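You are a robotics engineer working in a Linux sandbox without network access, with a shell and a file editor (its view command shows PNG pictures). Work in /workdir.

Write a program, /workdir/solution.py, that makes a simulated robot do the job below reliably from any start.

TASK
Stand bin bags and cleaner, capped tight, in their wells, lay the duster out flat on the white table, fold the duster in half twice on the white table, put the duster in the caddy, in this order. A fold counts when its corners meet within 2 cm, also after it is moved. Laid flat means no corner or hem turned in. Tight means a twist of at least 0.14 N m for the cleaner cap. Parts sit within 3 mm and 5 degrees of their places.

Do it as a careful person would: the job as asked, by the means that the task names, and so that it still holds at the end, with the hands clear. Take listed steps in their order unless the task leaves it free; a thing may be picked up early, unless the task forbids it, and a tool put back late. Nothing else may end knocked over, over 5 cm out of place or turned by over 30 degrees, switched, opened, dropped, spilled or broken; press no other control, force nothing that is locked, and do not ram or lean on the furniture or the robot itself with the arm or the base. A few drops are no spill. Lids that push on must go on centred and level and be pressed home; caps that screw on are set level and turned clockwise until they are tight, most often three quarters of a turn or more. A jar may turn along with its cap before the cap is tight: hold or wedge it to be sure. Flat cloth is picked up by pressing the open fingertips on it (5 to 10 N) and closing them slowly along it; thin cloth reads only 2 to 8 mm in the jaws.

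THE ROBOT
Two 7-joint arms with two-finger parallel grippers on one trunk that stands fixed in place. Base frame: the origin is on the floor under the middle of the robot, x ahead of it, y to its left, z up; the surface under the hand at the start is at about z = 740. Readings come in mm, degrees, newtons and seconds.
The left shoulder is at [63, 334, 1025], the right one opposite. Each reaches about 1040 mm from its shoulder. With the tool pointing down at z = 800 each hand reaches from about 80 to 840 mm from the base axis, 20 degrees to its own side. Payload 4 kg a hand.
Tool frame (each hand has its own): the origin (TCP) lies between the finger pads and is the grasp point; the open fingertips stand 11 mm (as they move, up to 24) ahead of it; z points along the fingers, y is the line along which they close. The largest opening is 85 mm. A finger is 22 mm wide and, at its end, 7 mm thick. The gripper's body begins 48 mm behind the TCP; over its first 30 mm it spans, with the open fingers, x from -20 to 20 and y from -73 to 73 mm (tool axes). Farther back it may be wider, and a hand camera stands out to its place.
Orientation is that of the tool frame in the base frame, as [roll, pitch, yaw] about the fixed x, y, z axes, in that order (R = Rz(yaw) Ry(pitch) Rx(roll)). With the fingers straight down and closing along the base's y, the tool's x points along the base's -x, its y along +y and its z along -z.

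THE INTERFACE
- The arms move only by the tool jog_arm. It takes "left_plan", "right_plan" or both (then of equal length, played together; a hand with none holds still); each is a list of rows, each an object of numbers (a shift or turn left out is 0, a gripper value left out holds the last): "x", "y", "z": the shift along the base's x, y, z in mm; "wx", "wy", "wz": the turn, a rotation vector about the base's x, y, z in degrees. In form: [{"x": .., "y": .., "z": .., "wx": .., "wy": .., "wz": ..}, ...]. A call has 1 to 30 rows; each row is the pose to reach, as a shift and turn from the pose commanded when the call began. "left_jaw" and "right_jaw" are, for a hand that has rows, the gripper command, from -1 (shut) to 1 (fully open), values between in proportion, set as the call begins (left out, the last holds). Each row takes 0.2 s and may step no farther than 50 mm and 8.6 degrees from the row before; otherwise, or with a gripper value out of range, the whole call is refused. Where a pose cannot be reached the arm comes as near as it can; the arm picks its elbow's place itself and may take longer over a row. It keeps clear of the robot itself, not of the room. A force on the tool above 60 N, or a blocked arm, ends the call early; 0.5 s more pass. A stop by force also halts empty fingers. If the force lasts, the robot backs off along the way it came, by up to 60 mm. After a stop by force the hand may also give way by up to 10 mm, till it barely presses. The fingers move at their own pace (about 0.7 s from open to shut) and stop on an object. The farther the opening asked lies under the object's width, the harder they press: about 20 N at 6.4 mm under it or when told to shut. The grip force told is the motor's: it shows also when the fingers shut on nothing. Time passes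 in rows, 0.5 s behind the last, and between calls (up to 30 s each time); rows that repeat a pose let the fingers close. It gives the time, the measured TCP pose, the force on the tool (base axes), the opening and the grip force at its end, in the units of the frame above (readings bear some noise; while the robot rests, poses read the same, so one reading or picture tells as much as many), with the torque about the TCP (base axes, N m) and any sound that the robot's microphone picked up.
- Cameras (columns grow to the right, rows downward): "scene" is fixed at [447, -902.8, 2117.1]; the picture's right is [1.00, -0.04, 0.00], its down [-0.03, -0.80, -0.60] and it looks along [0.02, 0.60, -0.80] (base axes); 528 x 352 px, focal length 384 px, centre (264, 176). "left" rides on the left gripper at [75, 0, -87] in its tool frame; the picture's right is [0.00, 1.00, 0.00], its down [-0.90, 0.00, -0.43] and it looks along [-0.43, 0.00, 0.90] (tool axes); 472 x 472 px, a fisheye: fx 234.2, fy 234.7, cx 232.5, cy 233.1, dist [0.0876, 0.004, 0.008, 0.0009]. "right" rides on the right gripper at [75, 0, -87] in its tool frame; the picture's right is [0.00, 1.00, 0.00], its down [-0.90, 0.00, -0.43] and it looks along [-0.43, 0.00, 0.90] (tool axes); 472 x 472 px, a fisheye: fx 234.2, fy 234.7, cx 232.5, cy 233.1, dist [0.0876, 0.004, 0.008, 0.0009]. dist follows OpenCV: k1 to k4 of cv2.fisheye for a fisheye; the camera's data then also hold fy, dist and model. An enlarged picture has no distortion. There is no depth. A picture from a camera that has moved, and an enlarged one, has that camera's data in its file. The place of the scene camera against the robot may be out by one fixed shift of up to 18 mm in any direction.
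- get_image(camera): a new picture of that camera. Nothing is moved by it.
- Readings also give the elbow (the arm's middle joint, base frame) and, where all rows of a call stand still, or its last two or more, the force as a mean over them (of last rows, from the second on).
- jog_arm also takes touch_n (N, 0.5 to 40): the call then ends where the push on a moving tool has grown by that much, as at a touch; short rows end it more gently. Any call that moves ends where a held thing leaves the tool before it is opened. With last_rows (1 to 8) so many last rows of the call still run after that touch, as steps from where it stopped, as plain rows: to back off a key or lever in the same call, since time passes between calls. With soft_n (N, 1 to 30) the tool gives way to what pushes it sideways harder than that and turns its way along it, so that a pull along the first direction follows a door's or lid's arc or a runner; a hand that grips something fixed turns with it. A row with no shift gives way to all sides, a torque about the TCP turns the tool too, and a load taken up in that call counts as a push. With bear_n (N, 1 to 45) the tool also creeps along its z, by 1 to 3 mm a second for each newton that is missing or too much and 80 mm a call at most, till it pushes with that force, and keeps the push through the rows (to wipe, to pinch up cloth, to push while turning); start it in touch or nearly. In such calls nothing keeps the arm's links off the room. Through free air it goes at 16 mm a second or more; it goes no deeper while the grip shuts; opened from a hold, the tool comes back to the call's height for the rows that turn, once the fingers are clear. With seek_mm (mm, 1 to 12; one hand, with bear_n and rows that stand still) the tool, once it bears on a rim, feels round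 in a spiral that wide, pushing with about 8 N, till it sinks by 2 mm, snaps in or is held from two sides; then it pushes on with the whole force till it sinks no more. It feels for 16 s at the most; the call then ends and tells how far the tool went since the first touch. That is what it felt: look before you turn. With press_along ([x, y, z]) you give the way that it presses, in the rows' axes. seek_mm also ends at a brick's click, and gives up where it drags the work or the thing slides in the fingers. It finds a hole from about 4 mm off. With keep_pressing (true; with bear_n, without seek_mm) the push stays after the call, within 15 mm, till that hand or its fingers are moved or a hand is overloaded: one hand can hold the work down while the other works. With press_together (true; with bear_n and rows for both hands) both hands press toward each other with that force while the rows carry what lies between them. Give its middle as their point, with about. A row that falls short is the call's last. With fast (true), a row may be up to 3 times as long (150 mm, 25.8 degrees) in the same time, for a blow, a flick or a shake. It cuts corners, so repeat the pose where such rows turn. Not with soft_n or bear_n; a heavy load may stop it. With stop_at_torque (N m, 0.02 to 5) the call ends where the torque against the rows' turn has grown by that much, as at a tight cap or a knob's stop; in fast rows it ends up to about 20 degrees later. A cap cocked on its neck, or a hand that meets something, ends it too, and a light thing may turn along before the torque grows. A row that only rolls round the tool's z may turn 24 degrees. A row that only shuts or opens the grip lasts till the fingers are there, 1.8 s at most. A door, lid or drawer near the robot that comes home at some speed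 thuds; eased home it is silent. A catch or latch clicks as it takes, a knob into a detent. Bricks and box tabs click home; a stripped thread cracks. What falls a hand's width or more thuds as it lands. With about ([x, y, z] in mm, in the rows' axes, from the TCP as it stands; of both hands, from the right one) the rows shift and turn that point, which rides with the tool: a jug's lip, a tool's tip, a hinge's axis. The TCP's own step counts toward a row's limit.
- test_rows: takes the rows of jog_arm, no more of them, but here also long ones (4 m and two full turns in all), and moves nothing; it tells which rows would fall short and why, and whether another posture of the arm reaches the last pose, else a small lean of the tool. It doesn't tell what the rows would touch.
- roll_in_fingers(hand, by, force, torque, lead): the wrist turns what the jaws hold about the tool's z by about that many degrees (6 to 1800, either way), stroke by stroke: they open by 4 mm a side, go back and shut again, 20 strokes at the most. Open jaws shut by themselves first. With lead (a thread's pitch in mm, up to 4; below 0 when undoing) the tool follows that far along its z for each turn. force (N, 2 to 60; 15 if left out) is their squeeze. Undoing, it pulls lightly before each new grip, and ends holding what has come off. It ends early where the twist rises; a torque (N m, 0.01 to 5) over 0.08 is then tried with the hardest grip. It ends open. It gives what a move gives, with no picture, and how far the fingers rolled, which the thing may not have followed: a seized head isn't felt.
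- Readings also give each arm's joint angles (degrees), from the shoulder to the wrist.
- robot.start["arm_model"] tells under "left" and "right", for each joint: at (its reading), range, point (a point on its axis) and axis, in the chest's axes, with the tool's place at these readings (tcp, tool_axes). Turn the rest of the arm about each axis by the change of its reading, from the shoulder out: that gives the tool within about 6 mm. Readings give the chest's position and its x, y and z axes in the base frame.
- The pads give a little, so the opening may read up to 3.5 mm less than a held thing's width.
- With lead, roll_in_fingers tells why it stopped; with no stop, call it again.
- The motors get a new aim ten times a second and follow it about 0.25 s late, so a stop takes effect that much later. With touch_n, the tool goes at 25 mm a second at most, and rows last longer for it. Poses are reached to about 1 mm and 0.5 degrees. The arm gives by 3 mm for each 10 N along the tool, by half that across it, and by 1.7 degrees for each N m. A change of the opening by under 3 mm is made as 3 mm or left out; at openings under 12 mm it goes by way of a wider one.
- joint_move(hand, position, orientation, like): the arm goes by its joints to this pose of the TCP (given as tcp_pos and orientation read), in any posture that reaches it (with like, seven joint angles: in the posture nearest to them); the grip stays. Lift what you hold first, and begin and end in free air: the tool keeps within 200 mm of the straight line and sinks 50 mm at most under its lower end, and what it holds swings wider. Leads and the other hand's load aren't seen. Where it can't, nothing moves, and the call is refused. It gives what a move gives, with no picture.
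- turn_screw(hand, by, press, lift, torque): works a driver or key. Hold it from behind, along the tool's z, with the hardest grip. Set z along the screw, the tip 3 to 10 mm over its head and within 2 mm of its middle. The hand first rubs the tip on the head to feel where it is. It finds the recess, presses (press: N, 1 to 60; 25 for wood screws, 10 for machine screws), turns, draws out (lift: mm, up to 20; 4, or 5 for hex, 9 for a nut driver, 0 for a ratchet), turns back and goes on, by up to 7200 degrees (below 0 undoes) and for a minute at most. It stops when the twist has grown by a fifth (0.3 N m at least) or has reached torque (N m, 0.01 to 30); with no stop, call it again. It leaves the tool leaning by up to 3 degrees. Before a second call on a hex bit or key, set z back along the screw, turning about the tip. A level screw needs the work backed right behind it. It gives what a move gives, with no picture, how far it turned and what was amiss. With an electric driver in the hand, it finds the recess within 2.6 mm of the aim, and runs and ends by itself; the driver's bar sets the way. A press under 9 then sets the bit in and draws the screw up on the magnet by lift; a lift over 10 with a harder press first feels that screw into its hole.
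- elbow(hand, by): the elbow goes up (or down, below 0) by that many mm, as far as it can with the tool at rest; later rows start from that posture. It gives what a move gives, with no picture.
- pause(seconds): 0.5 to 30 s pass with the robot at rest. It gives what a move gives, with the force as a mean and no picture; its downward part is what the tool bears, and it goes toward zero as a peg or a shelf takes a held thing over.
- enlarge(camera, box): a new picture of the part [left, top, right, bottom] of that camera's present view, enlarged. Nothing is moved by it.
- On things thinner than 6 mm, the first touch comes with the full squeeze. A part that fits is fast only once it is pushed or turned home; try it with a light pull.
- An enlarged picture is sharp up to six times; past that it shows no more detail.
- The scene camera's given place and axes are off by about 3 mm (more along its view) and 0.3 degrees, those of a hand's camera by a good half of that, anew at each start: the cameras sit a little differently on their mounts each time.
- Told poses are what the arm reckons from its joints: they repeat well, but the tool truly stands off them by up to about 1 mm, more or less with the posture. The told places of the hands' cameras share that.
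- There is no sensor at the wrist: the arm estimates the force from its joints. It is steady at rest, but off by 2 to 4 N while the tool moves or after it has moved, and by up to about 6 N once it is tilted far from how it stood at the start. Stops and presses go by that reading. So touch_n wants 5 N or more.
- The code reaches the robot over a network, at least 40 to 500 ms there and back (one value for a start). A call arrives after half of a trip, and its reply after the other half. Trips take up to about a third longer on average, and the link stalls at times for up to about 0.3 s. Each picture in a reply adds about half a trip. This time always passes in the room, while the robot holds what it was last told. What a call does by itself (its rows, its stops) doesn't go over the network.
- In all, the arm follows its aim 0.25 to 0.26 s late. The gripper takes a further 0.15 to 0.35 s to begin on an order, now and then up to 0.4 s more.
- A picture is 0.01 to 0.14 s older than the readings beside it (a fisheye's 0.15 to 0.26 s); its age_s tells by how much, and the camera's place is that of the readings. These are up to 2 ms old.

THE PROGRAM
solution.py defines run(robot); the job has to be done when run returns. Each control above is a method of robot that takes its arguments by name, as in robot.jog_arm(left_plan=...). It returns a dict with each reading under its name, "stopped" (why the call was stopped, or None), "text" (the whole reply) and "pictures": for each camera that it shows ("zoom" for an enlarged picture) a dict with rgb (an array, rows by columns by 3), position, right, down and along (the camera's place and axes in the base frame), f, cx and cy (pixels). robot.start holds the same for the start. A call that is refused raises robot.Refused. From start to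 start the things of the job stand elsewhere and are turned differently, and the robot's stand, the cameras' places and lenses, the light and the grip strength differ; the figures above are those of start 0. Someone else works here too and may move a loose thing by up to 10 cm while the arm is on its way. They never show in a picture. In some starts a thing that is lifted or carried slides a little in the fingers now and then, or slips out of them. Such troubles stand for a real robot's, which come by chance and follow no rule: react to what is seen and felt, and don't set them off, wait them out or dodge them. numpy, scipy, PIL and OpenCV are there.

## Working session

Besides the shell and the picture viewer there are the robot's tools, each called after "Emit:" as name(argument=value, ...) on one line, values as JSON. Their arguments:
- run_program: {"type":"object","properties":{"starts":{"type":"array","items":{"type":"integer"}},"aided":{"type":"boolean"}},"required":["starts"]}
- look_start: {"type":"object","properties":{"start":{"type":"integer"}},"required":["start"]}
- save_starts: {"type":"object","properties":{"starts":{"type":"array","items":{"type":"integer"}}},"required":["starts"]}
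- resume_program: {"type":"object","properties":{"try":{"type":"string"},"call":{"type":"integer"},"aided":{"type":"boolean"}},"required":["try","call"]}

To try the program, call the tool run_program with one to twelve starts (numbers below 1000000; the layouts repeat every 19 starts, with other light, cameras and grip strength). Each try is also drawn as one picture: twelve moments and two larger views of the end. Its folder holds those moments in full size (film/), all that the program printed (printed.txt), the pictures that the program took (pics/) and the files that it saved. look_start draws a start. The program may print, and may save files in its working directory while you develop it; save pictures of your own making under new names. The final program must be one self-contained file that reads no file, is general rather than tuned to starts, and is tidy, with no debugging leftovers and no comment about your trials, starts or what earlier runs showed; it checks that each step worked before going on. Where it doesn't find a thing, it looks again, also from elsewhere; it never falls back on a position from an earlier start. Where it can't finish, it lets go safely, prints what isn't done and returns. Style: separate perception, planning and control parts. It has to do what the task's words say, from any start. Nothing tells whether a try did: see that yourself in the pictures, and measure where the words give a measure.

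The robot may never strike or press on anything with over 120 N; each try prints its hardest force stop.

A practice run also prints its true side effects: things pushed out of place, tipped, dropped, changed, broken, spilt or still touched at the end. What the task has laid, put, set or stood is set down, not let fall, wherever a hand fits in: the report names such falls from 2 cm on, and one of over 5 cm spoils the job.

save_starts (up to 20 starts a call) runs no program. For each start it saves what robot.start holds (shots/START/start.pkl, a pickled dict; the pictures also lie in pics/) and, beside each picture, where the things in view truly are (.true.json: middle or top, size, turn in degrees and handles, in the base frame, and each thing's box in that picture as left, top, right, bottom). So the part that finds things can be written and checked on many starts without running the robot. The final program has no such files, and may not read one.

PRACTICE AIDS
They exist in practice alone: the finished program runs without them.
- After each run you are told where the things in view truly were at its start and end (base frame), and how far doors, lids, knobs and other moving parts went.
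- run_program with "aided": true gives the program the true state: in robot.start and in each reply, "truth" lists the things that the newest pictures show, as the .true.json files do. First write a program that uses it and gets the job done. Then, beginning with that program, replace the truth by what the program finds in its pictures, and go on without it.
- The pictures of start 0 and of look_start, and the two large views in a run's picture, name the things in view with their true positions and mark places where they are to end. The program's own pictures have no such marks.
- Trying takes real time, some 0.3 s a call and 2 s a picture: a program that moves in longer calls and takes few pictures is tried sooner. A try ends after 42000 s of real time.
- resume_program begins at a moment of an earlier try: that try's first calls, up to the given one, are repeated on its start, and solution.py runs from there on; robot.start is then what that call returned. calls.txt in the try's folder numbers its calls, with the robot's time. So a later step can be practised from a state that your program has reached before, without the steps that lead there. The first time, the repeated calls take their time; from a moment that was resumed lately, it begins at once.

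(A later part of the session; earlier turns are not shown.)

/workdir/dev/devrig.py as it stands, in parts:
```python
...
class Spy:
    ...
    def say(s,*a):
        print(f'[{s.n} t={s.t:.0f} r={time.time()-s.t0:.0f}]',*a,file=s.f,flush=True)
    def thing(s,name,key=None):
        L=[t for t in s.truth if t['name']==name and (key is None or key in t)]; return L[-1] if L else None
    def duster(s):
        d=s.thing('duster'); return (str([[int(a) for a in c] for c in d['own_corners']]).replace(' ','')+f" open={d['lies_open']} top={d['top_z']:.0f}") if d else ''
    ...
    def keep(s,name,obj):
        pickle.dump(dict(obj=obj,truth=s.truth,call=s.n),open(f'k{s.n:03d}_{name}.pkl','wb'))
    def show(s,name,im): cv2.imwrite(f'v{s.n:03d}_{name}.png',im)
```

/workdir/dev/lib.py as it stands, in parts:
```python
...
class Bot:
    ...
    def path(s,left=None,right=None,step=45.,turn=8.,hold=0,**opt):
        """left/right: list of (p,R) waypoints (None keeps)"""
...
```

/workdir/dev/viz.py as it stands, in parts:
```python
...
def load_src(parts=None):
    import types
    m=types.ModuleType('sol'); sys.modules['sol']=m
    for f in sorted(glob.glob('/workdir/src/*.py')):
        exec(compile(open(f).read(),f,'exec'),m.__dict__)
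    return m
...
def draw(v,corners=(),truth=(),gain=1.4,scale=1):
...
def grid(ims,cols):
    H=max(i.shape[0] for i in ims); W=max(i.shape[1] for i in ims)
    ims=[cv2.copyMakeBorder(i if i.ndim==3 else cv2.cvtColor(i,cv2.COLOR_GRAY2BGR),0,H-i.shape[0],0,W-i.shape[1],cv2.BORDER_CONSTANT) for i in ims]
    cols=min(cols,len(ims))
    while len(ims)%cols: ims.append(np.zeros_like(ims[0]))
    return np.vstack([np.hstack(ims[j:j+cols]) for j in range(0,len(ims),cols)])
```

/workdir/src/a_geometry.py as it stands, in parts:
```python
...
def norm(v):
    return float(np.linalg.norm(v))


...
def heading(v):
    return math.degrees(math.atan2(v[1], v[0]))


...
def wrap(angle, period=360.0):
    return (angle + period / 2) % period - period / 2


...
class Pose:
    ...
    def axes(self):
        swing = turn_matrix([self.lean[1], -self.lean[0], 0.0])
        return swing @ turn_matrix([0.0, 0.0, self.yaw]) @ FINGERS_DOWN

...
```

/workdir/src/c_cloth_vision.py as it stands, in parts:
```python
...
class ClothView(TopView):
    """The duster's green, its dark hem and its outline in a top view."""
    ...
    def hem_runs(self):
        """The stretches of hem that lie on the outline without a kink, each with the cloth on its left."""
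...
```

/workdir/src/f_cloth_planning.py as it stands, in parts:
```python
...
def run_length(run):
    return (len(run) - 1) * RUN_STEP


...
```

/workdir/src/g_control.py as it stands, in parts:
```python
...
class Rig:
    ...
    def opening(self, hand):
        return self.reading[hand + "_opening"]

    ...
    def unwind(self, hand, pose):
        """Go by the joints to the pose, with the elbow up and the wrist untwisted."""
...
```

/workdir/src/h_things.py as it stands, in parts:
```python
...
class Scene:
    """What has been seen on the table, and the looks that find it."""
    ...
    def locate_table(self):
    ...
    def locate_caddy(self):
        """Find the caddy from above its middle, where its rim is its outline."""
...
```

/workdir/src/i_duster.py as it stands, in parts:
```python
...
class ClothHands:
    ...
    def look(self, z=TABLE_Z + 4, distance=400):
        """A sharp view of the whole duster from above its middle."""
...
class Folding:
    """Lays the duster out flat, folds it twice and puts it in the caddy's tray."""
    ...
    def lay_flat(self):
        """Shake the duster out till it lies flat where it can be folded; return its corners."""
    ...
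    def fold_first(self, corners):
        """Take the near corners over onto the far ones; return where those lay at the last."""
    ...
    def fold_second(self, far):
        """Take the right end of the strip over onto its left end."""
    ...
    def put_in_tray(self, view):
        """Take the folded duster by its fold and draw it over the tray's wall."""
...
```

```bash
cd /workdir && cat solution.py dev/exp5.py dev/devrig.py dev/viz.py dev/head.py dev/last.sh tmp/trials.py; sed -n 1,40p dev/exp4.py; nproc; free -g
```

```text
import sys; sys.path.insert(0,'/workdir/dev')
from exp5 import run
from exp4 import *
from exp1 import camd
def spy_on(spy):
    def wrapf(name,show):
        f=getattr(S,name)
        def g(*a,**k):
            r=f(*a,**k); spy.say(name,show(a,r)); return r
        setattr(S,name,g)
    def truth(th):
        t=spy.thing(th.name,'centre'); return np.array(t['centre'][:2]) if t else np.zeros(2)
    wrapf('likely_places',lambda a,r:(a[1].name,[(round(m,2),(p[:2]-truth(a[1])).round().tolist()) for m,p,_ in r[:3]]))
    wrapf('find_rims',lambda a,r:(a[1].name,(r[0][:2]-truth(a[1])).round(1).tolist(),round(r[1],2)))
    wrapf('find_table',lambda a,r:r); wrapf('fit_caddy',lambda a,r:r)
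def run(robot):
    spy=Spy(robot); rig=Rig(spy); ims=[]; spy.duster=lambda:''; spy_on(spy)
    try:
        exec(open('/workdir/tmp/trials.py').read(),{**globals(),**locals()})
    except Exception: spy.say(traceback.format_exc())
    if ims: spy.show('own',grid(ims,5))
"""development only: logging wrapper"""
import os,re,time,pickle,sys,traceback,json
sys.path.insert(0,'/workdir/dev')
from viz import *
class Spy:
    def __init__(s,robot):
        s._r=robot; s.start=robot.start; s.Refused=robot.Refused; s.n=0; s.t0=time.time(); s.truth=robot.start.get('truth',[]); s.f=open('log.txt','w'); s.t=robot.start.get('t',0)
        s.no=int(re.search(r'start(\d+)',os.getcwd()).group(1)); s.pics=[]
    def say(s,*a):
        print(f'[{s.n} t={s.t:.0f} r={time.time()-s.t0:.0f}]',*a,file=s.f,flush=True)
    def thing(s,name,key=None):
        L=[t for t in s.truth if t['name']==name and (key is None or key in t)]; return L[-1] if L else None
    def duster(s):
        d=s.thing('duster'); return (str([[int(a) for a in c] for c in d['own_corners']]).replace(' ','')+f" open={d['lies_open']} top={d['top_z']:.0f}") if d else ''
    def __getattr__(s,name):
        def call(**k):
            s.n+=1
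            try: r=getattr(s._r,name)(**k)
            except s.Refused as e:
                s.say('REFUSED',name,e); raise
            if r.get('truth'):
                new=r['truth']; names={t['name'] for t in new}; s.truth=[t for t in s.truth if t['name'] not in names]+new
            if 't' in r:
                s.t=r['t']; hs=[h for h in ('left','right') if h+'_plan' in k or k.get('hand')==h] or ['left','right']
                o=f"{name} "+' '.join(f'{a}={round(v,2) if isinstance(v,float) else v}' for a,v in k.items() if not a.endswith('_plan') and a not in('position','orientation','like'))
                for h in hs: o+=f" |{h[0]} n={len(k.get(h+'_plan',[]))} p={r[h+'_tcp_pos']} f={r[h+'_wrist_force']} tz={r[h+'_ft_torque'][2]} o={r[h+'_opening']} g={r[h+'_grip_force']} j={[round(a) for a in r[h+'_joint angles']]}".replace(', ',',')
                extra=[l for l in r['text'].split('\n') if not l.startswith(('left_','right_','t:','chest','left joints','right joints'))]
                if extra: o+=' !! '+' | '.join(extra)
                print(f'    c{s.n} t={s.t:.1f}',o,'#',s.duster(),file=s.f,flush=True)
            for c,p in r.get('pictures',{}).items():
                s.pics.append((s.n,k.get('camera'),[float(a) for a in p['position']],float(p['f']),float(p['cx']),s.truth))
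            return r
        return call
    def keep(s,name,obj):
        pickle.dump(dict(obj=obj,truth=s.truth,call=s.n),open(f'k{s.n:03d}_{name}.pkl','wb'))
    def show(s,name,im): cv2.imwrite(f'v{s.n:03d}_{name}.png',im)
import json, glob, os, sys, cv2, numpy as np
def load_src(parts=None):
    import types
    m=types.ModuleType('sol'); sys.modules['sol']=m
    for f in sorted(glob.glob('/workdir/src/*.py')):
        exec(compile(open(f).read(),f,'exec'),m.__dict__)
    return m
def load_pic(S,f,gains=None):
    d=json.load(open(f[:-4]+'.json')); d['rgb']=cv2.imread(f)[...,::-1].copy(); d['rgb']=d['rgb']*(gains if gains is not None else 1); return S.Camera(d)
def draw(v,corners=(),truth=(),gain=1.4,scale=1):
    im=np.clip(v.rgb[...,::-1]*gain,0,255).astype(np.uint8).copy()
    if scale!=1: im=cv2.resize(im,None,fx=scale,fy=scale,interpolation=cv2.INTER_CUBIC)
    px=lambda p: tuple(int(round(a)) for a in (v.cell(np.array(p)[:2])[::-1]+0.5)*scale-0.5)
    for i,t in enumerate(truth):
        t=v.camera.slide(np.array(t,float),v.z); cv2.circle(im,px(t),7,(255,255,0),1); cv2.putText(im,str(i),px(t+[-6,6,0]),0,0.4,(255,255,0),1)
    for c in corners:
        for h in c.hems: cv2.line(im,px(c.tip),px(c.tip[:2]+18*np.array([np.cos(np.radians(h)),np.sin(np.radians(h))])),(0,0,255),1)
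        cv2.putText(im,f'{c.score:.2f}',px(c.tip[:2]+[14,4]),0,0.4,(0,255,255),1)
    return im
def grid(ims,cols):
    H=max(i.shape[0] for i in ims); W=max(i.shape[1] for i in ims)
    ims=[cv2.copyMakeBorder(i if i.ndim==3 else cv2.cvtColor(i,cv2.COLOR_GRAY2BGR),0,H-i.shape[0],0,W-i.shape[1],cv2.BORDER_CONSTANT) for i in ims]
    cols=min(cols,len(ims))
    while len(ims)%cols: ims.append(np.zeros_like(ims[0]))
    return np.vstack([np.hstack(ims[j:j+cols]) for j in range(0,len(ims),cols)])
import glob,pickle,cv2,sys,re,json,time
sys.path.insert(0,'/workdir/dev')
from viz import *
S=load_src(); globals().update({k:v for k,v in S.__dict__.items() if not k.startswith('__')})
def kept(run,name):
    f=sorted(glob.glob(f'/workdir/runs/{run}/k*_{name}.pkl'))[-1]; return pickle.load(open(f,'rb'))
def label(im,t): im=np.ascontiguousarray(im); cv2.putText(im,str(t),(4,14),0,0.5,(0,255,255),1); return im
def bgr(c): return np.clip(c.rgb[...,::-1],0,255).astype(np.uint8).copy()
def tr(T,name,key='centre'):
    return np.array([t for t in T if t['name']==name and key in t][-1][key])
cd /workdir; d=$(ls -d runs/* | tail -1); echo $d; grep -v '^    c' $d/log.txt | cut -c1-${1:-260}; grep '!!' $d/log.txt | sed 's/|.*!!/!!/' | cut -c1-260
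python3 - "$d" <<'PY'
import sys,glob,cv2,numpy as np
ims=[cv2.imread(f) for f in sorted(glob.glob(sys.argv[1]+'/v*.png'))]
if ims:
    rows=[[]]
    for i in ims:
        if sum(j.shape[1] for j in rows[-1])+i.shape[1]>1500 and rows[-1]: rows.append([])
        rows[-1].append(i)
    R=[np.hstack([cv2.copyMakeBorder(i,0,max(j.shape[0] for j in r)-i.shape[0],0,0,0) for i in r]) for r in rows]
    W=max(r.shape[1] for r in R); cv2.imwrite('tmp/a.png',np.vstack([cv2.copyMakeBorder(r,0,0,0,W-r.shape[1],0) for r in R]))
PY
S.print=spy.say
for h in ('right','left'): rig.unwind(h,REST[h])
sc=Scene(rig); sc.table=Table(vec(250,-560),vec(830,640)); sc.caddy=Caddy(vec(520,-270),vec(0,1))
st=Stowing(rig,sc); thing=CAP
sc.standing={ROLL:vec(316,-453,860),BOTTLE:vec(352,-329,880),CAP:vec(359,-180,761)}
show=lambda n:[spy.say(n,(t['name'],t['centre'],t['tilt'])) for t in spy.truth if 'tilt' in t and t['name'] in (thing.name,)]
def snap(n,top):
    c=rig.close_up('right',top,25); spy.keep(n,(camd(c),top)); ims.append(np.clip(c.rgb[...,::-1]*1.3,0,255).astype(np.uint8))
top=sc.locate(CAP); snap('solid',top)
st.turn_cap_over(top); top=sc.top_of(CAP,sc.standing[CAP]); spy.say(top); show('flipped'); snap('hollow',sc.standing[CAP] if top is None else top)
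st.tip(CAP,top-vec(0,0,5),vec(0,-1,0),17); show('side'); sc.locate(CAP); spy.say(sc.lying.values()); snap('side',sc.lying[CAP][0])
st.stand_up(CAP); top=sc.locate(CAP); show('stood'); snap('stood',top)
from exp3 import *
def order(C):
    m=C[:,:2].mean(0); a=[wrap(heading(c[:2]-m)) for c in C]
    return [int(np.argmin([abs(wrap(x-t)) for x in a])) for t in (135,-135,-45,45)]  # near-left, near-right, far-right, far-left
def rel(spy,ids,base): 
    C=np.array(spy.thing('duster')['own_corners'])[ids]; return (C-C[base]).round().astype(int).tolist(), round(max(norm(a[:2]-b[:2]) for a in C for b in C))
def fold1(rig,spy,ims,ids,s=44,skew=8,inset=22,H=85):
    C=corners(rig,spy)[ids]; side=unit(C[0][:2]-C[1][:2]); inw=vec(side[1],-side[0])
    grip(rig,spy,{'left':(C[0][:2]-side*inset,inw),'right':(C[1][:2]+side*inset,inw)},s,1)
    def T():
        C=corners(rig,spy)[ids]
        return {'left':at_height(C[3][:2]-side*(inset-skew)-inw*s,753),'right':at_height(C[2][:2]+side*(inset+skew)-inw*s,753)}
    W={h:arc(rig.pose(h),t,H,lean=inw*10) for h,t in T().items()}
    rig.move({h:w[:8] for h,w in W.items()},step=40,hold=1); spy.say('near',spy.duster())
    rig.move({h:tips_pose(t,W[h][-1].yaw,inw*10,0) for h,t in T().items()},step=20,hold=1); spy.say('over',spy.duster())
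    pinned_release(rig,spy,{h:inw for h in HANDS},70)
    spy.show('top',top(rig,spy,'fold1')); C=corners(rig,spy)[ids]; spy.say('FOLD1',(C[0]-C[3]).round(),(C[1]-C[2]).round())
def fold2(rig,spy,ims,ids,s=54,short=12,off=35,H=85,h='left'):
    C=corners(rig,spy)[ids]; A=C[2][:2]; inw=unit(C[3][:2]-A); side=vec(inw[1],-inw[0])
    if side[0]>0: side=-side
    grip(rig,spy,{h:(A+side*off,inw)},s,2,ims=ims)
    T=lambda: at_height(corners(rig,spy)[ids][3][:2]+side*off-inw*(s-short),764)
    W=arc(rig.pose(h),T(),H,lean=inw*10)
    rig.move({h:W[:8]},step=40,hold=1); spy.say('near',spy.duster()); own(rig,h,'near',ims)
    rig.move({h:tips_pose(T(),W[-1].yaw,inw*10,0)},step=20,hold=1); spy.say('over',spy.duster())
    pinned_release(rig,spy,{h:inw},80,ims)
    spy.show('top',top(rig,spy,'fold2')); spy.say('FOLD2',rel(spy,ids,3))
def pack_edge(rig,spy,h='right'):
    centre=at_height(spy.thing('duster')['centre'],755)
    rig.move({'left':[rig.pose('left').at(950),Pose(vec(430,400,950),180)]})
    rig.move({h:[rig.pose(h).at(900),viewing_pose(h,centre,330)]},opening=85)
    v=ClothView([rig.close_up(h,centre,130)],centre,130,755,0.7); o=v.outline(); mid=(o.min(0)+o.max(0))/2
    band=o[(abs(o[:,0]-mid[0])<40)&(o[:,1]<mid[1])]; k=np.polyfit(band[:,0]-mid[0],band[:,1],1)
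    spy.say('pack',o.min(0).round(),o.max(0).round(),k); return vec(mid[0],k[1]),unit(vec(-k[0],1))
def transfer4(rig,spy,ims,ids,e,inw,tray,s=50,back=-25,h='right'):
    G=grip(rig,spy,{h:(e,inw)},s,4,f=8,ims=ims); yaw=G[h][2]; p0=G[h][0]; spy.say('GRIPPED',rel(spy,ids,3))
    u=vec(0,1); Q=lambda along,z,lean: tips_pose(at_height(tray+u*along,z),yaw,u*lean,0)
    rig.move({h:[Q(175,810,0),Q(100,805,back)]},step=20); spy.say('rim',rig.opening(h),spy.duster()); own(rig,h,'rim',ims)
    rig.move({h:[Q(30,790,back),Q(-15,770,back)]},step=15,hold=1); spy.say('in',rel(spy,ids,3),spy.duster())
    rig.move({h:[Q(-35,764,20)]},step=15,hold=1); spy.say('laid',rel(spy,ids,3),spy.duster())
2
               total        used        free      shared  buff/cache   available
Mem:               3           0           3           0           0           3
Swap:              0           0           0
```

```bash
cd /workdir && cat > dev/exp6.py <<'EOF'
from devrig import *
S=load_src(); globals().update({k:v for k,v in S.__dict__.items() if not k.startswith('__')})
TRIALS=open('/workdir/tmp/trials.py').read()
def camd(c):
    return dict(rgb=np.clip(c.rgb,0,255).astype(np.uint8),position=c.position,right=c.axes[0],down=c.axes[1],along=c.axes[2],f=c.focal[0],fy=c.focal[1],cx=c.centre[0],cy=c.centre[1],dist=c.dist,model='fisheye' if c.dist is not None else 'pin')
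def order(C):
    m=C[:,:2].mean(0); a=[wrap(heading(c[:2]-m)) for c in C]
    return [int(np.argmin([abs(wrap(x-t)) for x in a])) for t in (135,-135,-45,45)]  # near-left, near-right, far-right, far-left
def run(robot):
    spy=Spy(robot); S.print=spy.say
    def truth():
        d=spy.thing('duster'); return np.array(d['own_corners']) if d else np.zeros((4,3))
    def spread(C): return round(max(norm(a[:2]-b[:2]) for a in C for b in C))
    init=S.ClothView.__init__
    def spied(self,cameras,centre,half,z,step):
        init(self,cameras,centre,half,z,step); self.args=(cameras,centre,half,z,step)
    S.ClothView.__init__=spied
    def save(name,v,corners=True):
        c,*r=v.args; spy.keep(name,([camd(x) for x in c],*r))
        im=draw(v,v.corners if corners else (),truth() if spy.thing('duster') else (),gain=1.2); cv2.putText(im,f'{spy.no} c{spy.n} {name}',(4,14),0,0.5,(0,255,255),1); spy.show(name,im)
    def trace(cls,name,show=None):
        f=getattr(cls,name)
        def g(self,*a,**k):
            try: r=f(self,*a,**k)
            except S.Trouble as e:
                spy.say(name,'RAISED',e); raise
            spy.say(name,show(a,r) if show else '',spy.duster()); return r
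        setattr(cls,name,g)
    try:
        exec(TRIALS,{**globals(),**locals()})
    except Exception: spy.say(traceback.format_exc())
EOF
echo "import sys; sys.path.insert(0,'/workdir/dev')
from exp6 import run" > solution.py
cat > tmp/trials.py <<'EOF'
rig=Rig(spy)
def looked(a,v):
    save('look',v); return f'area {v.area/DUSTER_SIDE**2:.2f} runs {[round(run_length(r)) for r in v.hem_runs()]} corners {len(v.corners)}'
trace(ClothHands,'look',looked)
trace(ClothHands,'pinch',lambda a,r:{h:(p.pin.round().tolist(),round(heading(p.inward)),round(p.yaw),p.stack.layers,rig.opening(h)) for h,p in a[0].items()})
trace(ClothHands,'carry'); trace(ClothHands,'release')
def sighted(a,r):
    if r is None: return (a[0],None)
    C=truth()[:,:2]; return (a[0],'moved',(r-a[1]).round().tolist(),'err',(r-C[np.argmin(np.linalg.norm(C-r,axis=1))]).round().tolist())
trace(ClothHands,'sight',sighted)
trace(Folding,'_spread',lambda a,r:f'span {a[0].span:.0f} side {a[0].side} turn {a[0].turn:.0f}'); trace(Folding,'_trail')
for h in ('right','left'): rig.unwind(h,REST[h])
sc=Scene(rig); sc.locate_table(); sc.locate_caddy(); spy.say(sc.table,sc.caddy)
fo=Folding(rig,sc)
corners=fo.lay_flat(); ids=order(truth()); spy.say('FLAT',corners.round().tolist(),spy.duster())
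far=fo.fold_first(corners); fo.hands.look(z=TABLE_Z+9,distance=330); C=truth()[ids]; spy.say('FOLD1',(C[0]-C[3]).round(),(C[1]-C[2]).round())
fo.fold_second(far); v=fo.hands.look(z=TABLE_Z+16,distance=330); C=truth()[ids]; spy.say('FOLD2',(C-C[3]).round().astype(int).tolist(),spread(C))
fo.put_in_tray(v); v=fo.hands.look(z=TABLE_Z+22,distance=330); C=truth()[ids]; spy.say('TRAY',(C-C[3]).round().astype(int).tolist(),spread(C))
EOF
cat > dev/mont.py <<'EOF'
"""montage of v*.png of runs: mont.py RUN [pattern] [scale] [cols]"""
import sys,glob,cv2,numpy as np
sys.path.insert(0,'/workdir/dev')
from viz import grid
run=sys.argv[1]; pat=sys.argv[2] if len(sys.argv)>2 else '*'; sc=float(sys.argv[3]) if len(sys.argv)>3 else 0.5; cols=int(sys.argv[4]) if len(sys.argv)>4 else 6
fs=sorted(glob.glob(f'/workdir/runs/{run}/v*{pat}.png'))
ims=[cv2.resize(cv2.imread(f),None,fx=sc,fy=sc,interpolation=cv2.INTER_AREA) for f in fs]
for im,f in zip(ims,fs): cv2.putText(im,f.split('/')[-2][4:].replace('start','s')+' '+f.split('/')[-1][1:-4],(4,im.shape[0]-5),0,0.45,(0,0,255),1)
cv2.imwrite('/workdir/tmp/a.png',grid(ims,cols)); print(len(ims))
EOF
python3 -c "
import sys; sys.path.insert(0,'/workdir/dev'); import exp6"
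```

```text
(no output)
```

Emit:
run_program(starts=[0,1,3,4], aided=true)

```text
start 0: the program ran to its end; ended at 359 s after 199 calls; force stops 0; side effects: none; picture: runs/038_start0/film.png
truly, at the start (base frame, mm): cleaner bottle middle [416.0, -391.0, 810.0], turned 164.0 degrees; bin bag roll middle [462.0, -21.0, 800.0], turned -177.0 degrees; cleaner cap middle [428.0, -115.0, 750.0], turned 123.0 degrees; duster middle [631.0, 435.0, 761.0], its own corners [[515.0, 393.0, 761.0], [624.0, 345.0, 748.0], [640.0, 396.0, 794.0], [670.0, 582.0, 743.0]], 31% lying open; white table top [640.0, 90.0, 740.0], turned -90.0 degrees; caddy top [620.0, -180.0, 744.0], turned -90.0 degrees; caddy middle [620.0, -220.0, 762.0], turned -90.0 degrees
truly, at the end (base frame, mm): cleaner bottle middle [416.0, -391.0, 810.0], turned 164.0 degrees; bin bag roll middle [367.0, -53.0, 758.0], turned 90.0 degrees; cleaner cap middle [428.0, -115.0, 750.0], turned 123.0 degrees; duster middle [619.0, -174.0, 758.0], its own corners [[697.0, -111.0, 747.0], [666.0, -97.0, 755.0], [689.0, -102.0, 748.0], [697.0, -118.0, 768.0]], 27% lying open; white table top [640.0, 90.0, 740.0], turned -90.0 degrees; caddy top [620.0, -180.0, 744.0], turned -90.0 degrees; caddy middle [620.0, -220.0, 762.0], turned -90.0 degrees

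start 1: the program ran to its end; ended at 469 s after 229 calls; force stops 0; side effects: bag roll on the floor; picture: runs/038_start1/film.png
truly, at the start (base frame, mm): cleaner bottle middle [336.0, -506.0, 810.0], turned 162.0 degrees; bin bag roll middle [316.0, -121.0, 800.0], turned 118.0 degrees; cleaner cap middle [328.0, -226.0, 750.0], turned -66.0 degrees; duster middle [457.0, 269.0, 761.0], its own corners [[342.0, 227.0, 769.0], [453.0, 182.0, 748.0], [472.0, 230.0, 788.0], [485.0, 421.0, 743.0]], 31% lying open; white table top [540.0, -60.0, 740.0], turned -90.0 degrees; caddy top [520.0, -330.0, 744.0], turned -90.0 degrees; rag middle [471.0, -829.0, 752.0], its own corners [[425.0, -764.0, 743.0], [420.0, -775.0, 749.0], [398.0, -780.0, 743.0], [413.0, -769.0, 758.0]], 31% lying open; order thirteen bag middle [660.0, -800.0, 868.0], turned -87.0 degrees; order fifteen bag middle [660.0, -925.0, 868.0], turned -85.0 degrees
truly, at the end (base frame, mm): cleaner bottle middle [336.0, -506.0, 810.0], turned 162.0 degrees; bin bag roll middle [727.0, -605.0, 18.0], turned 144.0 degrees; cleaner cap middle [328.0, -226.0, 750.0], turned -66.0 degrees; duster middle [527.0, -316.0, 759.0], its own corners [[586.0, -260.0, 767.0], [595.0, -238.0, 751.0], [591.0, -243.0, 761.0], [583.0, -240.0, 764.0]], 25% lying open; white table top [540.0, -60.0, 740.0], turned -90.0 degrees; caddy top [520.0, -330.0, 744.0], turned -90.0 degrees; caddy middle [520.0, -370.0, 762.0], turned -90.0 degrees

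start 3: the program ran to its end; ended at 299 s after 163 calls; force stops 1, the hardest at 60 N; side effects: none; picture: runs/038_start3/film.png
truly, at the start (base frame, mm): cleaner bottle middle [306.0, -490.0, 810.0], turned -30.0 degrees; bin bag roll middle [300.0, -104.0, 800.0], turned 133.0 degrees; cleaner cap middle [272.0, -233.0, 750.0], turned 137.0 degrees; duster middle [369.0, 335.0, 761.0], its own corners [[269.0, 266.0, 758.0], [385.0, 249.0, 749.0], [390.0, 304.0, 790.0], [366.0, 487.0, 743.0]], 32% lying open; white table top [490.0, 40.0, 740.0], turned -90.0 degrees; caddy top [470.0, -230.0, 744.0], turned -90.0 degrees; caddy middle [470.0, -270.0, 762.0], turned -90.0 degrees
truly, at the end (base frame, mm): cleaner bottle middle [306.0, -490.0, 810.0], turned -30.0 degrees; bin bag roll middle [300.0, -107.0, 800.0], turned 133.0 degrees; cleaner cap middle [272.0, -233.0, 750.0], turned 137.0 degrees; duster middle [449.0, 61.0, 744.0], its own corners [[585.0, 218.0, 749.0], [289.0, 197.0, 748.0], [320.0, -100.0, 743.0], [599.0, -69.0, 743.0]], 99% lying open; white table top [490.0, 40.0, 740.0], turned -90.0 degrees; caddy top [470.0, -230.0, 744.0], turned -90.0 degrees; caddy middle [470.0, -270.0, 762.0], turned -90.0 degrees

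start 4: the program ran to its end; ended at 391 s after 230 calls; force stops 0; side effects: none; picture: runs/038_start4/film.png
truly, at the start (base frame, mm): cleaner bottle middle [441.0, -301.0, 810.0], turned -83.0 degrees; bin bag roll middle [455.0, -72.0, 800.0], turned -163.0 degrees; cleaner cap middle [479.0, -210.0, 750.0], turned 174.0 degrees; duster middle [691.0, 376.0, 760.0], its own corners [[586.0, 439.0, 751.0], [661.0, 276.0, 745.0], [685.0, 309.0, 791.0], [766.0, 504.0, 743.0]], 33% lying open; white table top [690.0, 40.0, 740.0], turned -90.0 degrees; caddy top [670.0, -230.0, 744.0], turned -90.0 degrees; caddy middle [670.0, -270.0, 762.0], turned -90.0 degrees
truly, at the end (base frame, mm): cleaner bottle middle [441.0, -301.0, 810.0], turned -83.0 degrees; bin bag roll middle [435.0, -85.0, 800.0], turned -158.0 degrees; cleaner cap middle [479.0, -210.0, 750.0], turned 174.0 degrees; duster middle [578.0, 71.0, 744.0], its own corners [[432.0, 219.0, 747.0], [445.0, -67.0, 749.0], [725.0, -78.0, 747.0], [725.0, 218.0, 743.0]], 100% lying open; white table top [690.0, 40.0, 740.0], turned -90.0 degrees; caddy top [670.0, -230.0, 744.0], turned -90.0 degrees; caddy middle [670.0, -270.0, 762.0], turned -90.0 degrees
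```

```bash
cd /workdir && for d in runs/038_start0 runs/038_start1; do echo $d; grep -v '^    c' $d/log.txt | cut -c1-230; grep '!!' $d/log.txt | sed 's/|.*!!/!!/' | cut -c1-200; done; python3 dev/mont.py '038_start[01]' '*' 0.5 6
```

```text
runs/038_start0
[8 t=24 r=24] Table(low=array([ 352., -506.]), high=array([932., 694.])) Caddy(middle=array([ 618.25, -219.5 ]), to_tray=array([6.123234e-17, 1.000000e+00]))
[18 t=32 r=35] look area 0.33 runs [62, 42, 42, 40, 38, 38] corners 3 [[515,393,761],[624,345,748],[640,396,794],[670,582,743]] open=0.31 top=802
[25 t=46 r=76] pinch {'left': ([545.0, 392.0], -94, 176, 1, 7.3)} [[519,380,769],[629,338,747],[640,389,790],[664,568,743]] open=0.3 top=806
[27 t=54 r=130] carry  [[470,368,772],[520,243,743],[577,62,745],[504,266,743]] open=0.38 top=799
[35 t=67 r=192] release  [[492,417,756],[520,243,743],[577,62,745],[505,266,743]] open=0.44 top=786
[35 t=67 r=192] _trail  [[492,417,756],[520,243,743],[577,62,745],[505,266,743]] open=0.44 top=786
[43 t=77 r=207] look area 0.45 runs [266, 88, 72, 70, 48] corners 3 [[492,417,756],[520,243,743],[577,62,745],[505,266,743]] open=0.44 top=786
[53 t=100 r=265] pinch {'left': ([555.0, 108.0], 89, -1, 1, 5.0)} [[492,416,756],[520,243,743],[575,106,752],[505,266,743]] open=0.41 top=788
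[55 t=111 r=328] carry  [[523,-9,743],[613,233,743],[482,375,749],[342,152,741]] open=0.59 top=771
[62 t=121 r=381] release  [[523,-9,743],[613,234,743],[499,388,743],[341,152,741]] open=0.61 top=771
[62 t=121 r=381] _trail  [[523,-9,743],[613,234,743],[499,388,743],[341,152,741]] open=0.61 top=771
[74 t=131 r=398] look area 0.61 runs [286, 246, 68, 48] corners 5 [[523,-9,743],[613,234,743],[499,388,743],[341,152,741]] open=0.61 top=771
[81 t=146 r=460] pinch {'left': ([522.0, 347.0], -27, 243, 1, 7.3), 'right': ([403.0, 165.0], -34, 236, 1, 5.3)} [[522,-9,743],[616,232,743],[530,369,758],[374,134,754]] open=0.51 top=772
[83 t=155 r=536] carry  [[603,-18,743],[674,268,743],[413,265,754],[411,-14,756]] open=0.85 top=774
[90 t=165 r=615] release  [[603,-18,743],[675,267,743],[382,270,743],[389,-17,743]] open=0.9 top=764
[90 t=165 r=615] _spread span 213 side 1 turn 33 [[603,-18,743],[675,267,743],[382,270,743],[389,-17,743]] open=0.9 top=764
[100 t=180 r=647] look area 0.95 runs [294, 290, 190, 76, 48] corners 5 [[603,-18,743],[675,267,743],[382,270,743],[389,-17,743]] open=0.9 top=764
[107 t=196 r=696] pinch {'left': ([645.0, 225.0], -92, 178, 1, 4.0), 'right': ([401.0, 226.0], -91, 179, 1, 5.0)} [[602,-14,743],[661,224,754],[383,223,751],[389,-17,743]] open=0.79 top=767
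[109 t=206 r=759] carry  [[677,283,746],[415,266,754],[415,-13,754],[678,-10,743]] open=0.92 top=771
[115 t=214 r=813] release  [[678,282,745],[389,272,743],[383,-10,743],[678,-10,743]] open=0.99 top=755
[115 t=214 r=813] _spread span 246 side 1 turn 90 [[678,282,745],[389,272,743],[383,-10,743],[678,-10,743]] open=0.99 top=755
[125 t=230 r=840] look area 1.01 runs [298, 294, 288, 284] corners 7 [[678,282,745],[389,272,743],[383,-10,743],[678,-10,743]] open=0.99 top=755
[125 t=230 r=840] FLAT [[382.0, -10.0], [676.0, -9.0], [672.0, 284.0], [389.0, 273.0]] [[678,282,745],[389,272,743],[383,-10,743],[678,-10,743]] open=0.99 top=755
[127 t=237 r=849] sight ('left', 'moved', [0.0, 2.0], 'err', [-0.0, 3.0]) [[678,282,745],[389,272,743],[383,-10,743],[678,-10,743]] open=0.99 top=755
[128 t=237 r=850] sight ('right', 'moved', [4.0, 6.0], 'err', [2.0, 6.0]) [[678,282,745],[389,272,743],[383,-10,743],[678,-10,743]] open=0.99 top=755
[134 t=247 r=903] pinch {'left': ([432.0, 251.0], -1, 269, 1, 3.3), 'right': ([428.0, 14.0], -1, 89, 1, 5.0)} [[678,282,745],[431,266,752],[425,-13,752],[678,-10,743]] open=0.88 top=768
[135 t=250 r=921] carry  [[678,282,745],[599,282,803],[599,-2,801],[678,-10,743]] open=0.53 top=819
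[136 t=250 r=923] sight ('left', 'moved', [2.0, -0.0], 'err', [-4.0, 2.0]) [[678,282,745],[599,282,803],[599,-2,801],[678,-10,743]] open=0.53 top=819
[137 t=250 r=925] sight ('right', 'moved', [-3.0, -0.0], 'err', [-5.0, 1.0]) [[678,282,745],[599,282,803],[599,-2,801],[678,-10,743]] open=0.53 top=819
[138 t=252 r=937] carry  [[679,281,745],[624,285,764],[622,-1,764],[678,-10,743]] open=0.53 top=782
[139 t=252 r=939] sight ('left', 'moved', [2.0, -2.0], 'err', [-3.0, 1.0]) [[679,281,745],[624,285,764],[622,-1,764],[678,-10,743]] open=0.53 top=782
[140 t=252 r=943] sight ('right', 'moved', [-0.0, -0.0], 'err', [-5.0, 1.0]) [[679,281,745],[624,285,764],[622,-1,764],[678,-10,743]] open=0.53 top=782
[141 t=254 r=953] carry  [[680,280,745],[630,284,753],[627,-2,754],[670,-12,743]] open=0.52 top=773
[147 t=263 r=1016] release  [[680,279,746],[647,296,755],[668,11,763],[672,-9,743]] open=0.53 top=763
[155 t=280 r=1040] look area 0.53 runs [288, 142, 126] corners 7 [[680,279,746],[647,296,755],[668,11,763],[672,-9,743]] open=0.53 top=763
[155 t=280 r=1040] FOLD1 [-33.  17.   9.] [-4. 20. 20.]
[164 t=300 r=1102] pinch {'left': ([638.0, 45.0], 89, 179, 2, 7.6)} [[680,279,746],[647,296,755],[660,52,788],[666,33,750]] open=0.48 top=790
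[165 t=303 r=1123] carry  [[679,282,750],[646,298,757],[670,250,798],[672,231,764]] open=0.26 top=813
[171 t=312 r=1176] release  [[681,282,743],[649,298,755],[674,290,744],[678,283,772]] open=0.27 top=781
[178 t=323 r=1190] look area 0.27 runs [146, 144] corners 2 [[681,282,743],[649,298,755],[674,290,744],[678,283,772]] open=0.27 top=781
[178 t=323 r=1190] FOLD2 [[-32, 16, 12], [-7, 8, 1], [-3, 1, 29], [0, 0, 0]] 36
[186 t=336 r=1265] pinch {'right': ([604.0, 195.0], 87, 177, 4, 10.9)} [[683,282,743],[651,299,753],[677,290,744],[681,283,768]] open=0.24 top=788
[187 t=343 r=1322] carry  [[697,-111,747],[666,-96,754],[689,-101,748],[692,-110,770]] open=0.24 top=800
[194 t=353 r=1408] release  [[697,-111,747],[666,-97,755],[689,-102,748],[697,-118,768]] open=0.27 top=791
[199 t=358 r=1418] look area 0.26 runs [146, 132] corners 2 [[697,-111,747],[666,-97,755],[689,-102,748],[697,-118,768]] open=0.27 top=791
[199 t=358 r=1418] TRAY [[-31, 14, 8], [-8, 9, 1], [0, -7, 21], [0, 0, 0]] 37
    c34 t=65.9 jog_arm  !! stopped in row 3 (left hand): the held thing left the tool; the commanded pose is now the measured one # [[492,416,756],[520,243,743],[577,62,745],[505,266,743]] open=0.44 t
runs/038_start1
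[8 t=22 r=23] Table(low=array([ 250., -662.]), high=array([830., 538.])) Caddy(middle=array([ 521.5, -371. ]), to_tray=array([6.123234e-17, 1.000000e+00]))
[22 t=37 r=43] look area 0.33 runs [52, 48, 40, 38, 38, 32] corners 5 [[342,227,769],[453,182,748],[472,230,788],[485,421,743]] open=0.31 top=802
[29 t=54 r=105] pinch {'left': ([459.0, 375.0], -91, 179, 1, 6.5)} [[343,227,770],[453,182,748],[474,232,786],[481,378,760]] open=0.3 top=802
[31 t=63 r=164] carry  [[434,22,755],[473,-2,743],[552,103,744],[448,225,755]] open=0.45 top=784
[37 t=74 r=222] release  [[434,22,755],[473,-2,743],[553,104,743],[442,247,746]] open=0.46 top=785
[37 t=74 r=222] _trail  [[434,22,755],[473,-2,743],[553,104,743],[442,247,746]] open=0.46 top=785
[47 t=86 r=244] look area 0.49 runs [252, 150, 98] corners 2 [[434,22,755],[473,-2,743],[553,104,743],[442,247,746]] open=0.46 top=785
[56 t=111 r=312] pinch {'left': ([513.0, 134.0], 169, 79, 1, 7.2)} [[433,22,756],[474,1,743],[509,118,765],[442,248,746]] open=0.41 top=787
[58 t=122 r=384] carry  [[517,3,743],[443,148,743],[445,215,760],[416,23,743]] open=0.35 top=785
[64 t=132 r=438] release  [[521,11,744],[450,140,743],[437,239,746],[430,19,743]] open=0.39 top=785
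[64 t=132 r=438] _trail  [[521,11,744],[450,140,743],[437,239,746],[430,19,743]] open=0.39 top=785
[80 t=158 r=481] look area 0.40 runs [304, 58, 52, 46] corners 8 [[521,11,744],[450,140,743],[437,239,746],[430,19,743]] open=0.39 top=785
[87 t=177 r=586] pinch {'left': ([431.0, 192.0], -80, 190, 1, 6.5), 'right': ([456.0, 58.0], 23, 113, 1, 3.2)} [[529,10,745],[455,130,743],[435,203,751],[445,40,746]] open=0.34 top=783
[89 t=186 r=670] carry  [[578,-102,745],[486,134,755],[350,86,753],[341,-134,743]] open=0.61 top=797
[96 t=199 r=751] release  [[576,-98,744],[482,137,753],[350,91,743],[408,43,789]] open=0.55 top=789
[96 t=199 r=751] _spread span 256 side 1 turn -11 [[576,-98,744],[482,137,753],[350,91,743],[408,43,789]] open=0.55 top=789
[106 t=216 r=783] look area 0.57 runs [212, 134, 92] corners 10 [[576,-98,744],[482,137,753],[350,91,743],[408,43,789]] open=0.55 top=789
[113 t=235 r=862] pinch {'left': ([526.0, 94.0], 174, 264, 1, 4.3), 'right': ([531.0, -75.0], -178, 92, 1, 4.3)} [[531,-98,752],[479,137,750],[351,93,743],[409,43,787]] open=0.44 top=787
[115 t=244 r=926] carry  [[559,-110,752],[528,139,750],[304,179,743],[306,-119,744]] open=0.82 top=770
[122 t=257 r=1008] release  [[597,-112,743],[527,142,748],[306,179,743],[306,-118,743]] open=0.9 top=764
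[122 t=257 r=1008] _spread span 164 side -1 turn -2 [[597,-112,743],[527,142,748],[306,179,743],[306,-118,743]] open=0.9 top=764
[132 t=273 r=1036] look area 0.93 runs [302, 292, 290, 108] corners 10 [[597,-112,743],[527,142,748],[306,179,743],[306,-118,743]] open=0.9 top=764
[139 t=293 r=1103] pinch {'left': ([349.0, 151.0], -5, 85, 1, 4.0), 'right': ([350.0, -93.0], 3, 93, 1, 4.0)} [[596,-115,743],[528,144,748],[351,171,751],[349,-116,761]] open=0.8 top=775
[141 t=302 r=1171] carry  [[608,-185,744],[615,113,750],[352,119,748],[352,-172,758]] open=0.92 top=773
[147 t=312 r=1226] release  [[608,-184,744],[614,113,750],[319,121,743],[314,-171,743]] open=1.0 top=750
[147 t=312 r=1226] _spread span 254 side 1 turn -0 [[608,-184,744],[614,113,750],[319,121,743],[314,-171,743]] open=1.0 top=750
[157 t=325 r=1251] look area 1.05 runs [302, 300, 300, 294] corners 10 [[608,-184,744],[614,113,750],[319,121,743],[314,-171,743]] open=1.0 top=750
[157 t=325 r=1251] FLAT [[314.0, -172.0], [610.0, -184.0], [616.0, 113.0], [320.0, 120.0]] [[608,-184,744],[614,113,750],[319,121,743],[314,-171,743]] open=1.0 top=750
[159 t=334 r=1262] sight ('left', 'moved', [-0.0, -3.0], 'err', [0.0, -3.0]) [[608,-184,744],[614,113,750],[319,121,743],[314,-171,743]] open=1.0 top=750
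[160 t=334 r=1263] sight ('right', 'moved', [1.0, 3.0], 'err', [1.0, 2.0]) [[608,-184,744],[614,113,750],[319,121,743],[314,-171,743]] open=1.0 top=750
[166 t=346 r=1326] pinch {'left': ([363.0, 96.0], -1, 269, 1, 4.3), 'right': ([359.0, -150.0], -1, 89, 1, 4.3)} [[604,-185,744],[612,112,750],[362,120,751],[357,-174,753]] open=0.88 top=771
[167 t=349 r=1350] carry  [[604,-185,744],[612,112,750],[541,122,800],[534,-174,803]] open=0.52 top=820
[168 t=349 r=1354] sight ('left', 'moved', [-5.0, -7.0], 'err', [-1.0, -6.0]) [[604,-185,744],[612,112,750],[541,122,801],[535,-173,803]] open=0.52 top=820
[169 t=349 r=1362] sight ('right', 'moved', [-5.0, 3.0], 'err', [1.0, 5.0]) [[604,-185,744],[612,112,750],[541,122,801],[535,-173,803]] open=0.52 top=820
[170 t=352 r=1380] carry  [[604,-185,744],[612,112,749],[561,118,762],[555,-172,764]] open=0.53 top=782
[171 t=352 r=1383] sight ('left', 'moved', [-2.0, -0.0], 'err', [-2.0, -6.0]) [[604,-185,744],[612,112,749],[560,117,762],[555,-172,764]] open=0.53 top=781
[172 t=352 r=1389] sight ('right', 'moved', [-0.0, 1.0], 'err', [1.0, 5.0]) [[604,-185,744],[612,112,749],[560,117,762],[555,-172,764]] open=0.53 top=781
[173 t=355 r=1402] carry  [[597,-184,744],[609,113,749],[564,116,752],[559,-170,754]] open=0.52 top=772
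[179 t=366 r=1466] release  [[598,-184,743],[608,112,746],[601,119,759],[596,-172,763]] open=0.53 top=766
[187 t=383 r=1494] look area 0.53 runs [312, 148, 142, 42] corners 4 [[598,-184,743],[608,112,746],[601,119,759],[596,-172,763]] open=0.53 top=766
[187 t=383 r=1494] FOLD1 [-7.  7. 13.] [-2. 12. 20.]
[196 t=406 r=1571] pinch {'left': ([571.0, -125.0], 89, 179, 2, 10.4)} [[593,-130,751],[609,110,746],[602,117,759],[592,-137,778]] open=0.47 top=783
[197 t=410 r=1594] carry  [[596,61,764],[609,111,747],[601,117,760],[597,53,790]] open=0.27 top=806
[203 t=420 r=1658] release  [[589,100,762],[608,113,743],[601,120,756],[593,124,765]] open=0.26 top=791
[210 t=432 r=1674] look area 0.26 runs [166, 136] corners 7 [[589,100,762],[608,113,743],[601,120,756],[593,124,765]] open=0.26 top=792
[210 t=432 r=1674] FOLD2 [[-7, 7, 13], [-15, 11, 22], [-19, -13, 19], [0, 0, 0]] 24
[217 t=446 r=1762] pinch {'right': ([532.0, 18.0], 90, 180, 4, 19.4)} [[581,102,762],[606,111,743],[599,118,757],[591,122,765]] open=0.22 top=788
[218 t=452 r=1837] carry  [[575,-258,767],[595,-238,751],[590,-243,761],[582,-241,766]] open=0.23 top=801
[224 t=463 r=1930] release  [[586,-260,767],[595,-238,751],[591,-243,761],[583,-240,764]] open=0.25 top=790
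[229 t=468 r=1938] look area 0.24 runs [144, 142] corners 12 [[586,-260,767],[595,-238,751],[591,-243,761],[583,-240,764]] open=0.25 top=790
[229 t=468 r=1938] TRAY [[-4, -5, 10], [-12, -2, 13], [-9, -22, 16], [0, 0, 0]] 24
    c90 t=188.0 jog_arm bear_n=5 press_along=[0, 0, -1] !! heard: thud # [[578,-102,745],[486,134,755],[350,86,753],[339,-134,743]] open=0.61 top=797
    c95 t=197.9 jog_arm  !! stopped in row 2 (right hand): the held thing left the tool; the commanded pose is now the measured one # [[576,-98,744],[482,137,753],[350,91,743],[409,43,789]] open=0.55 
17
```

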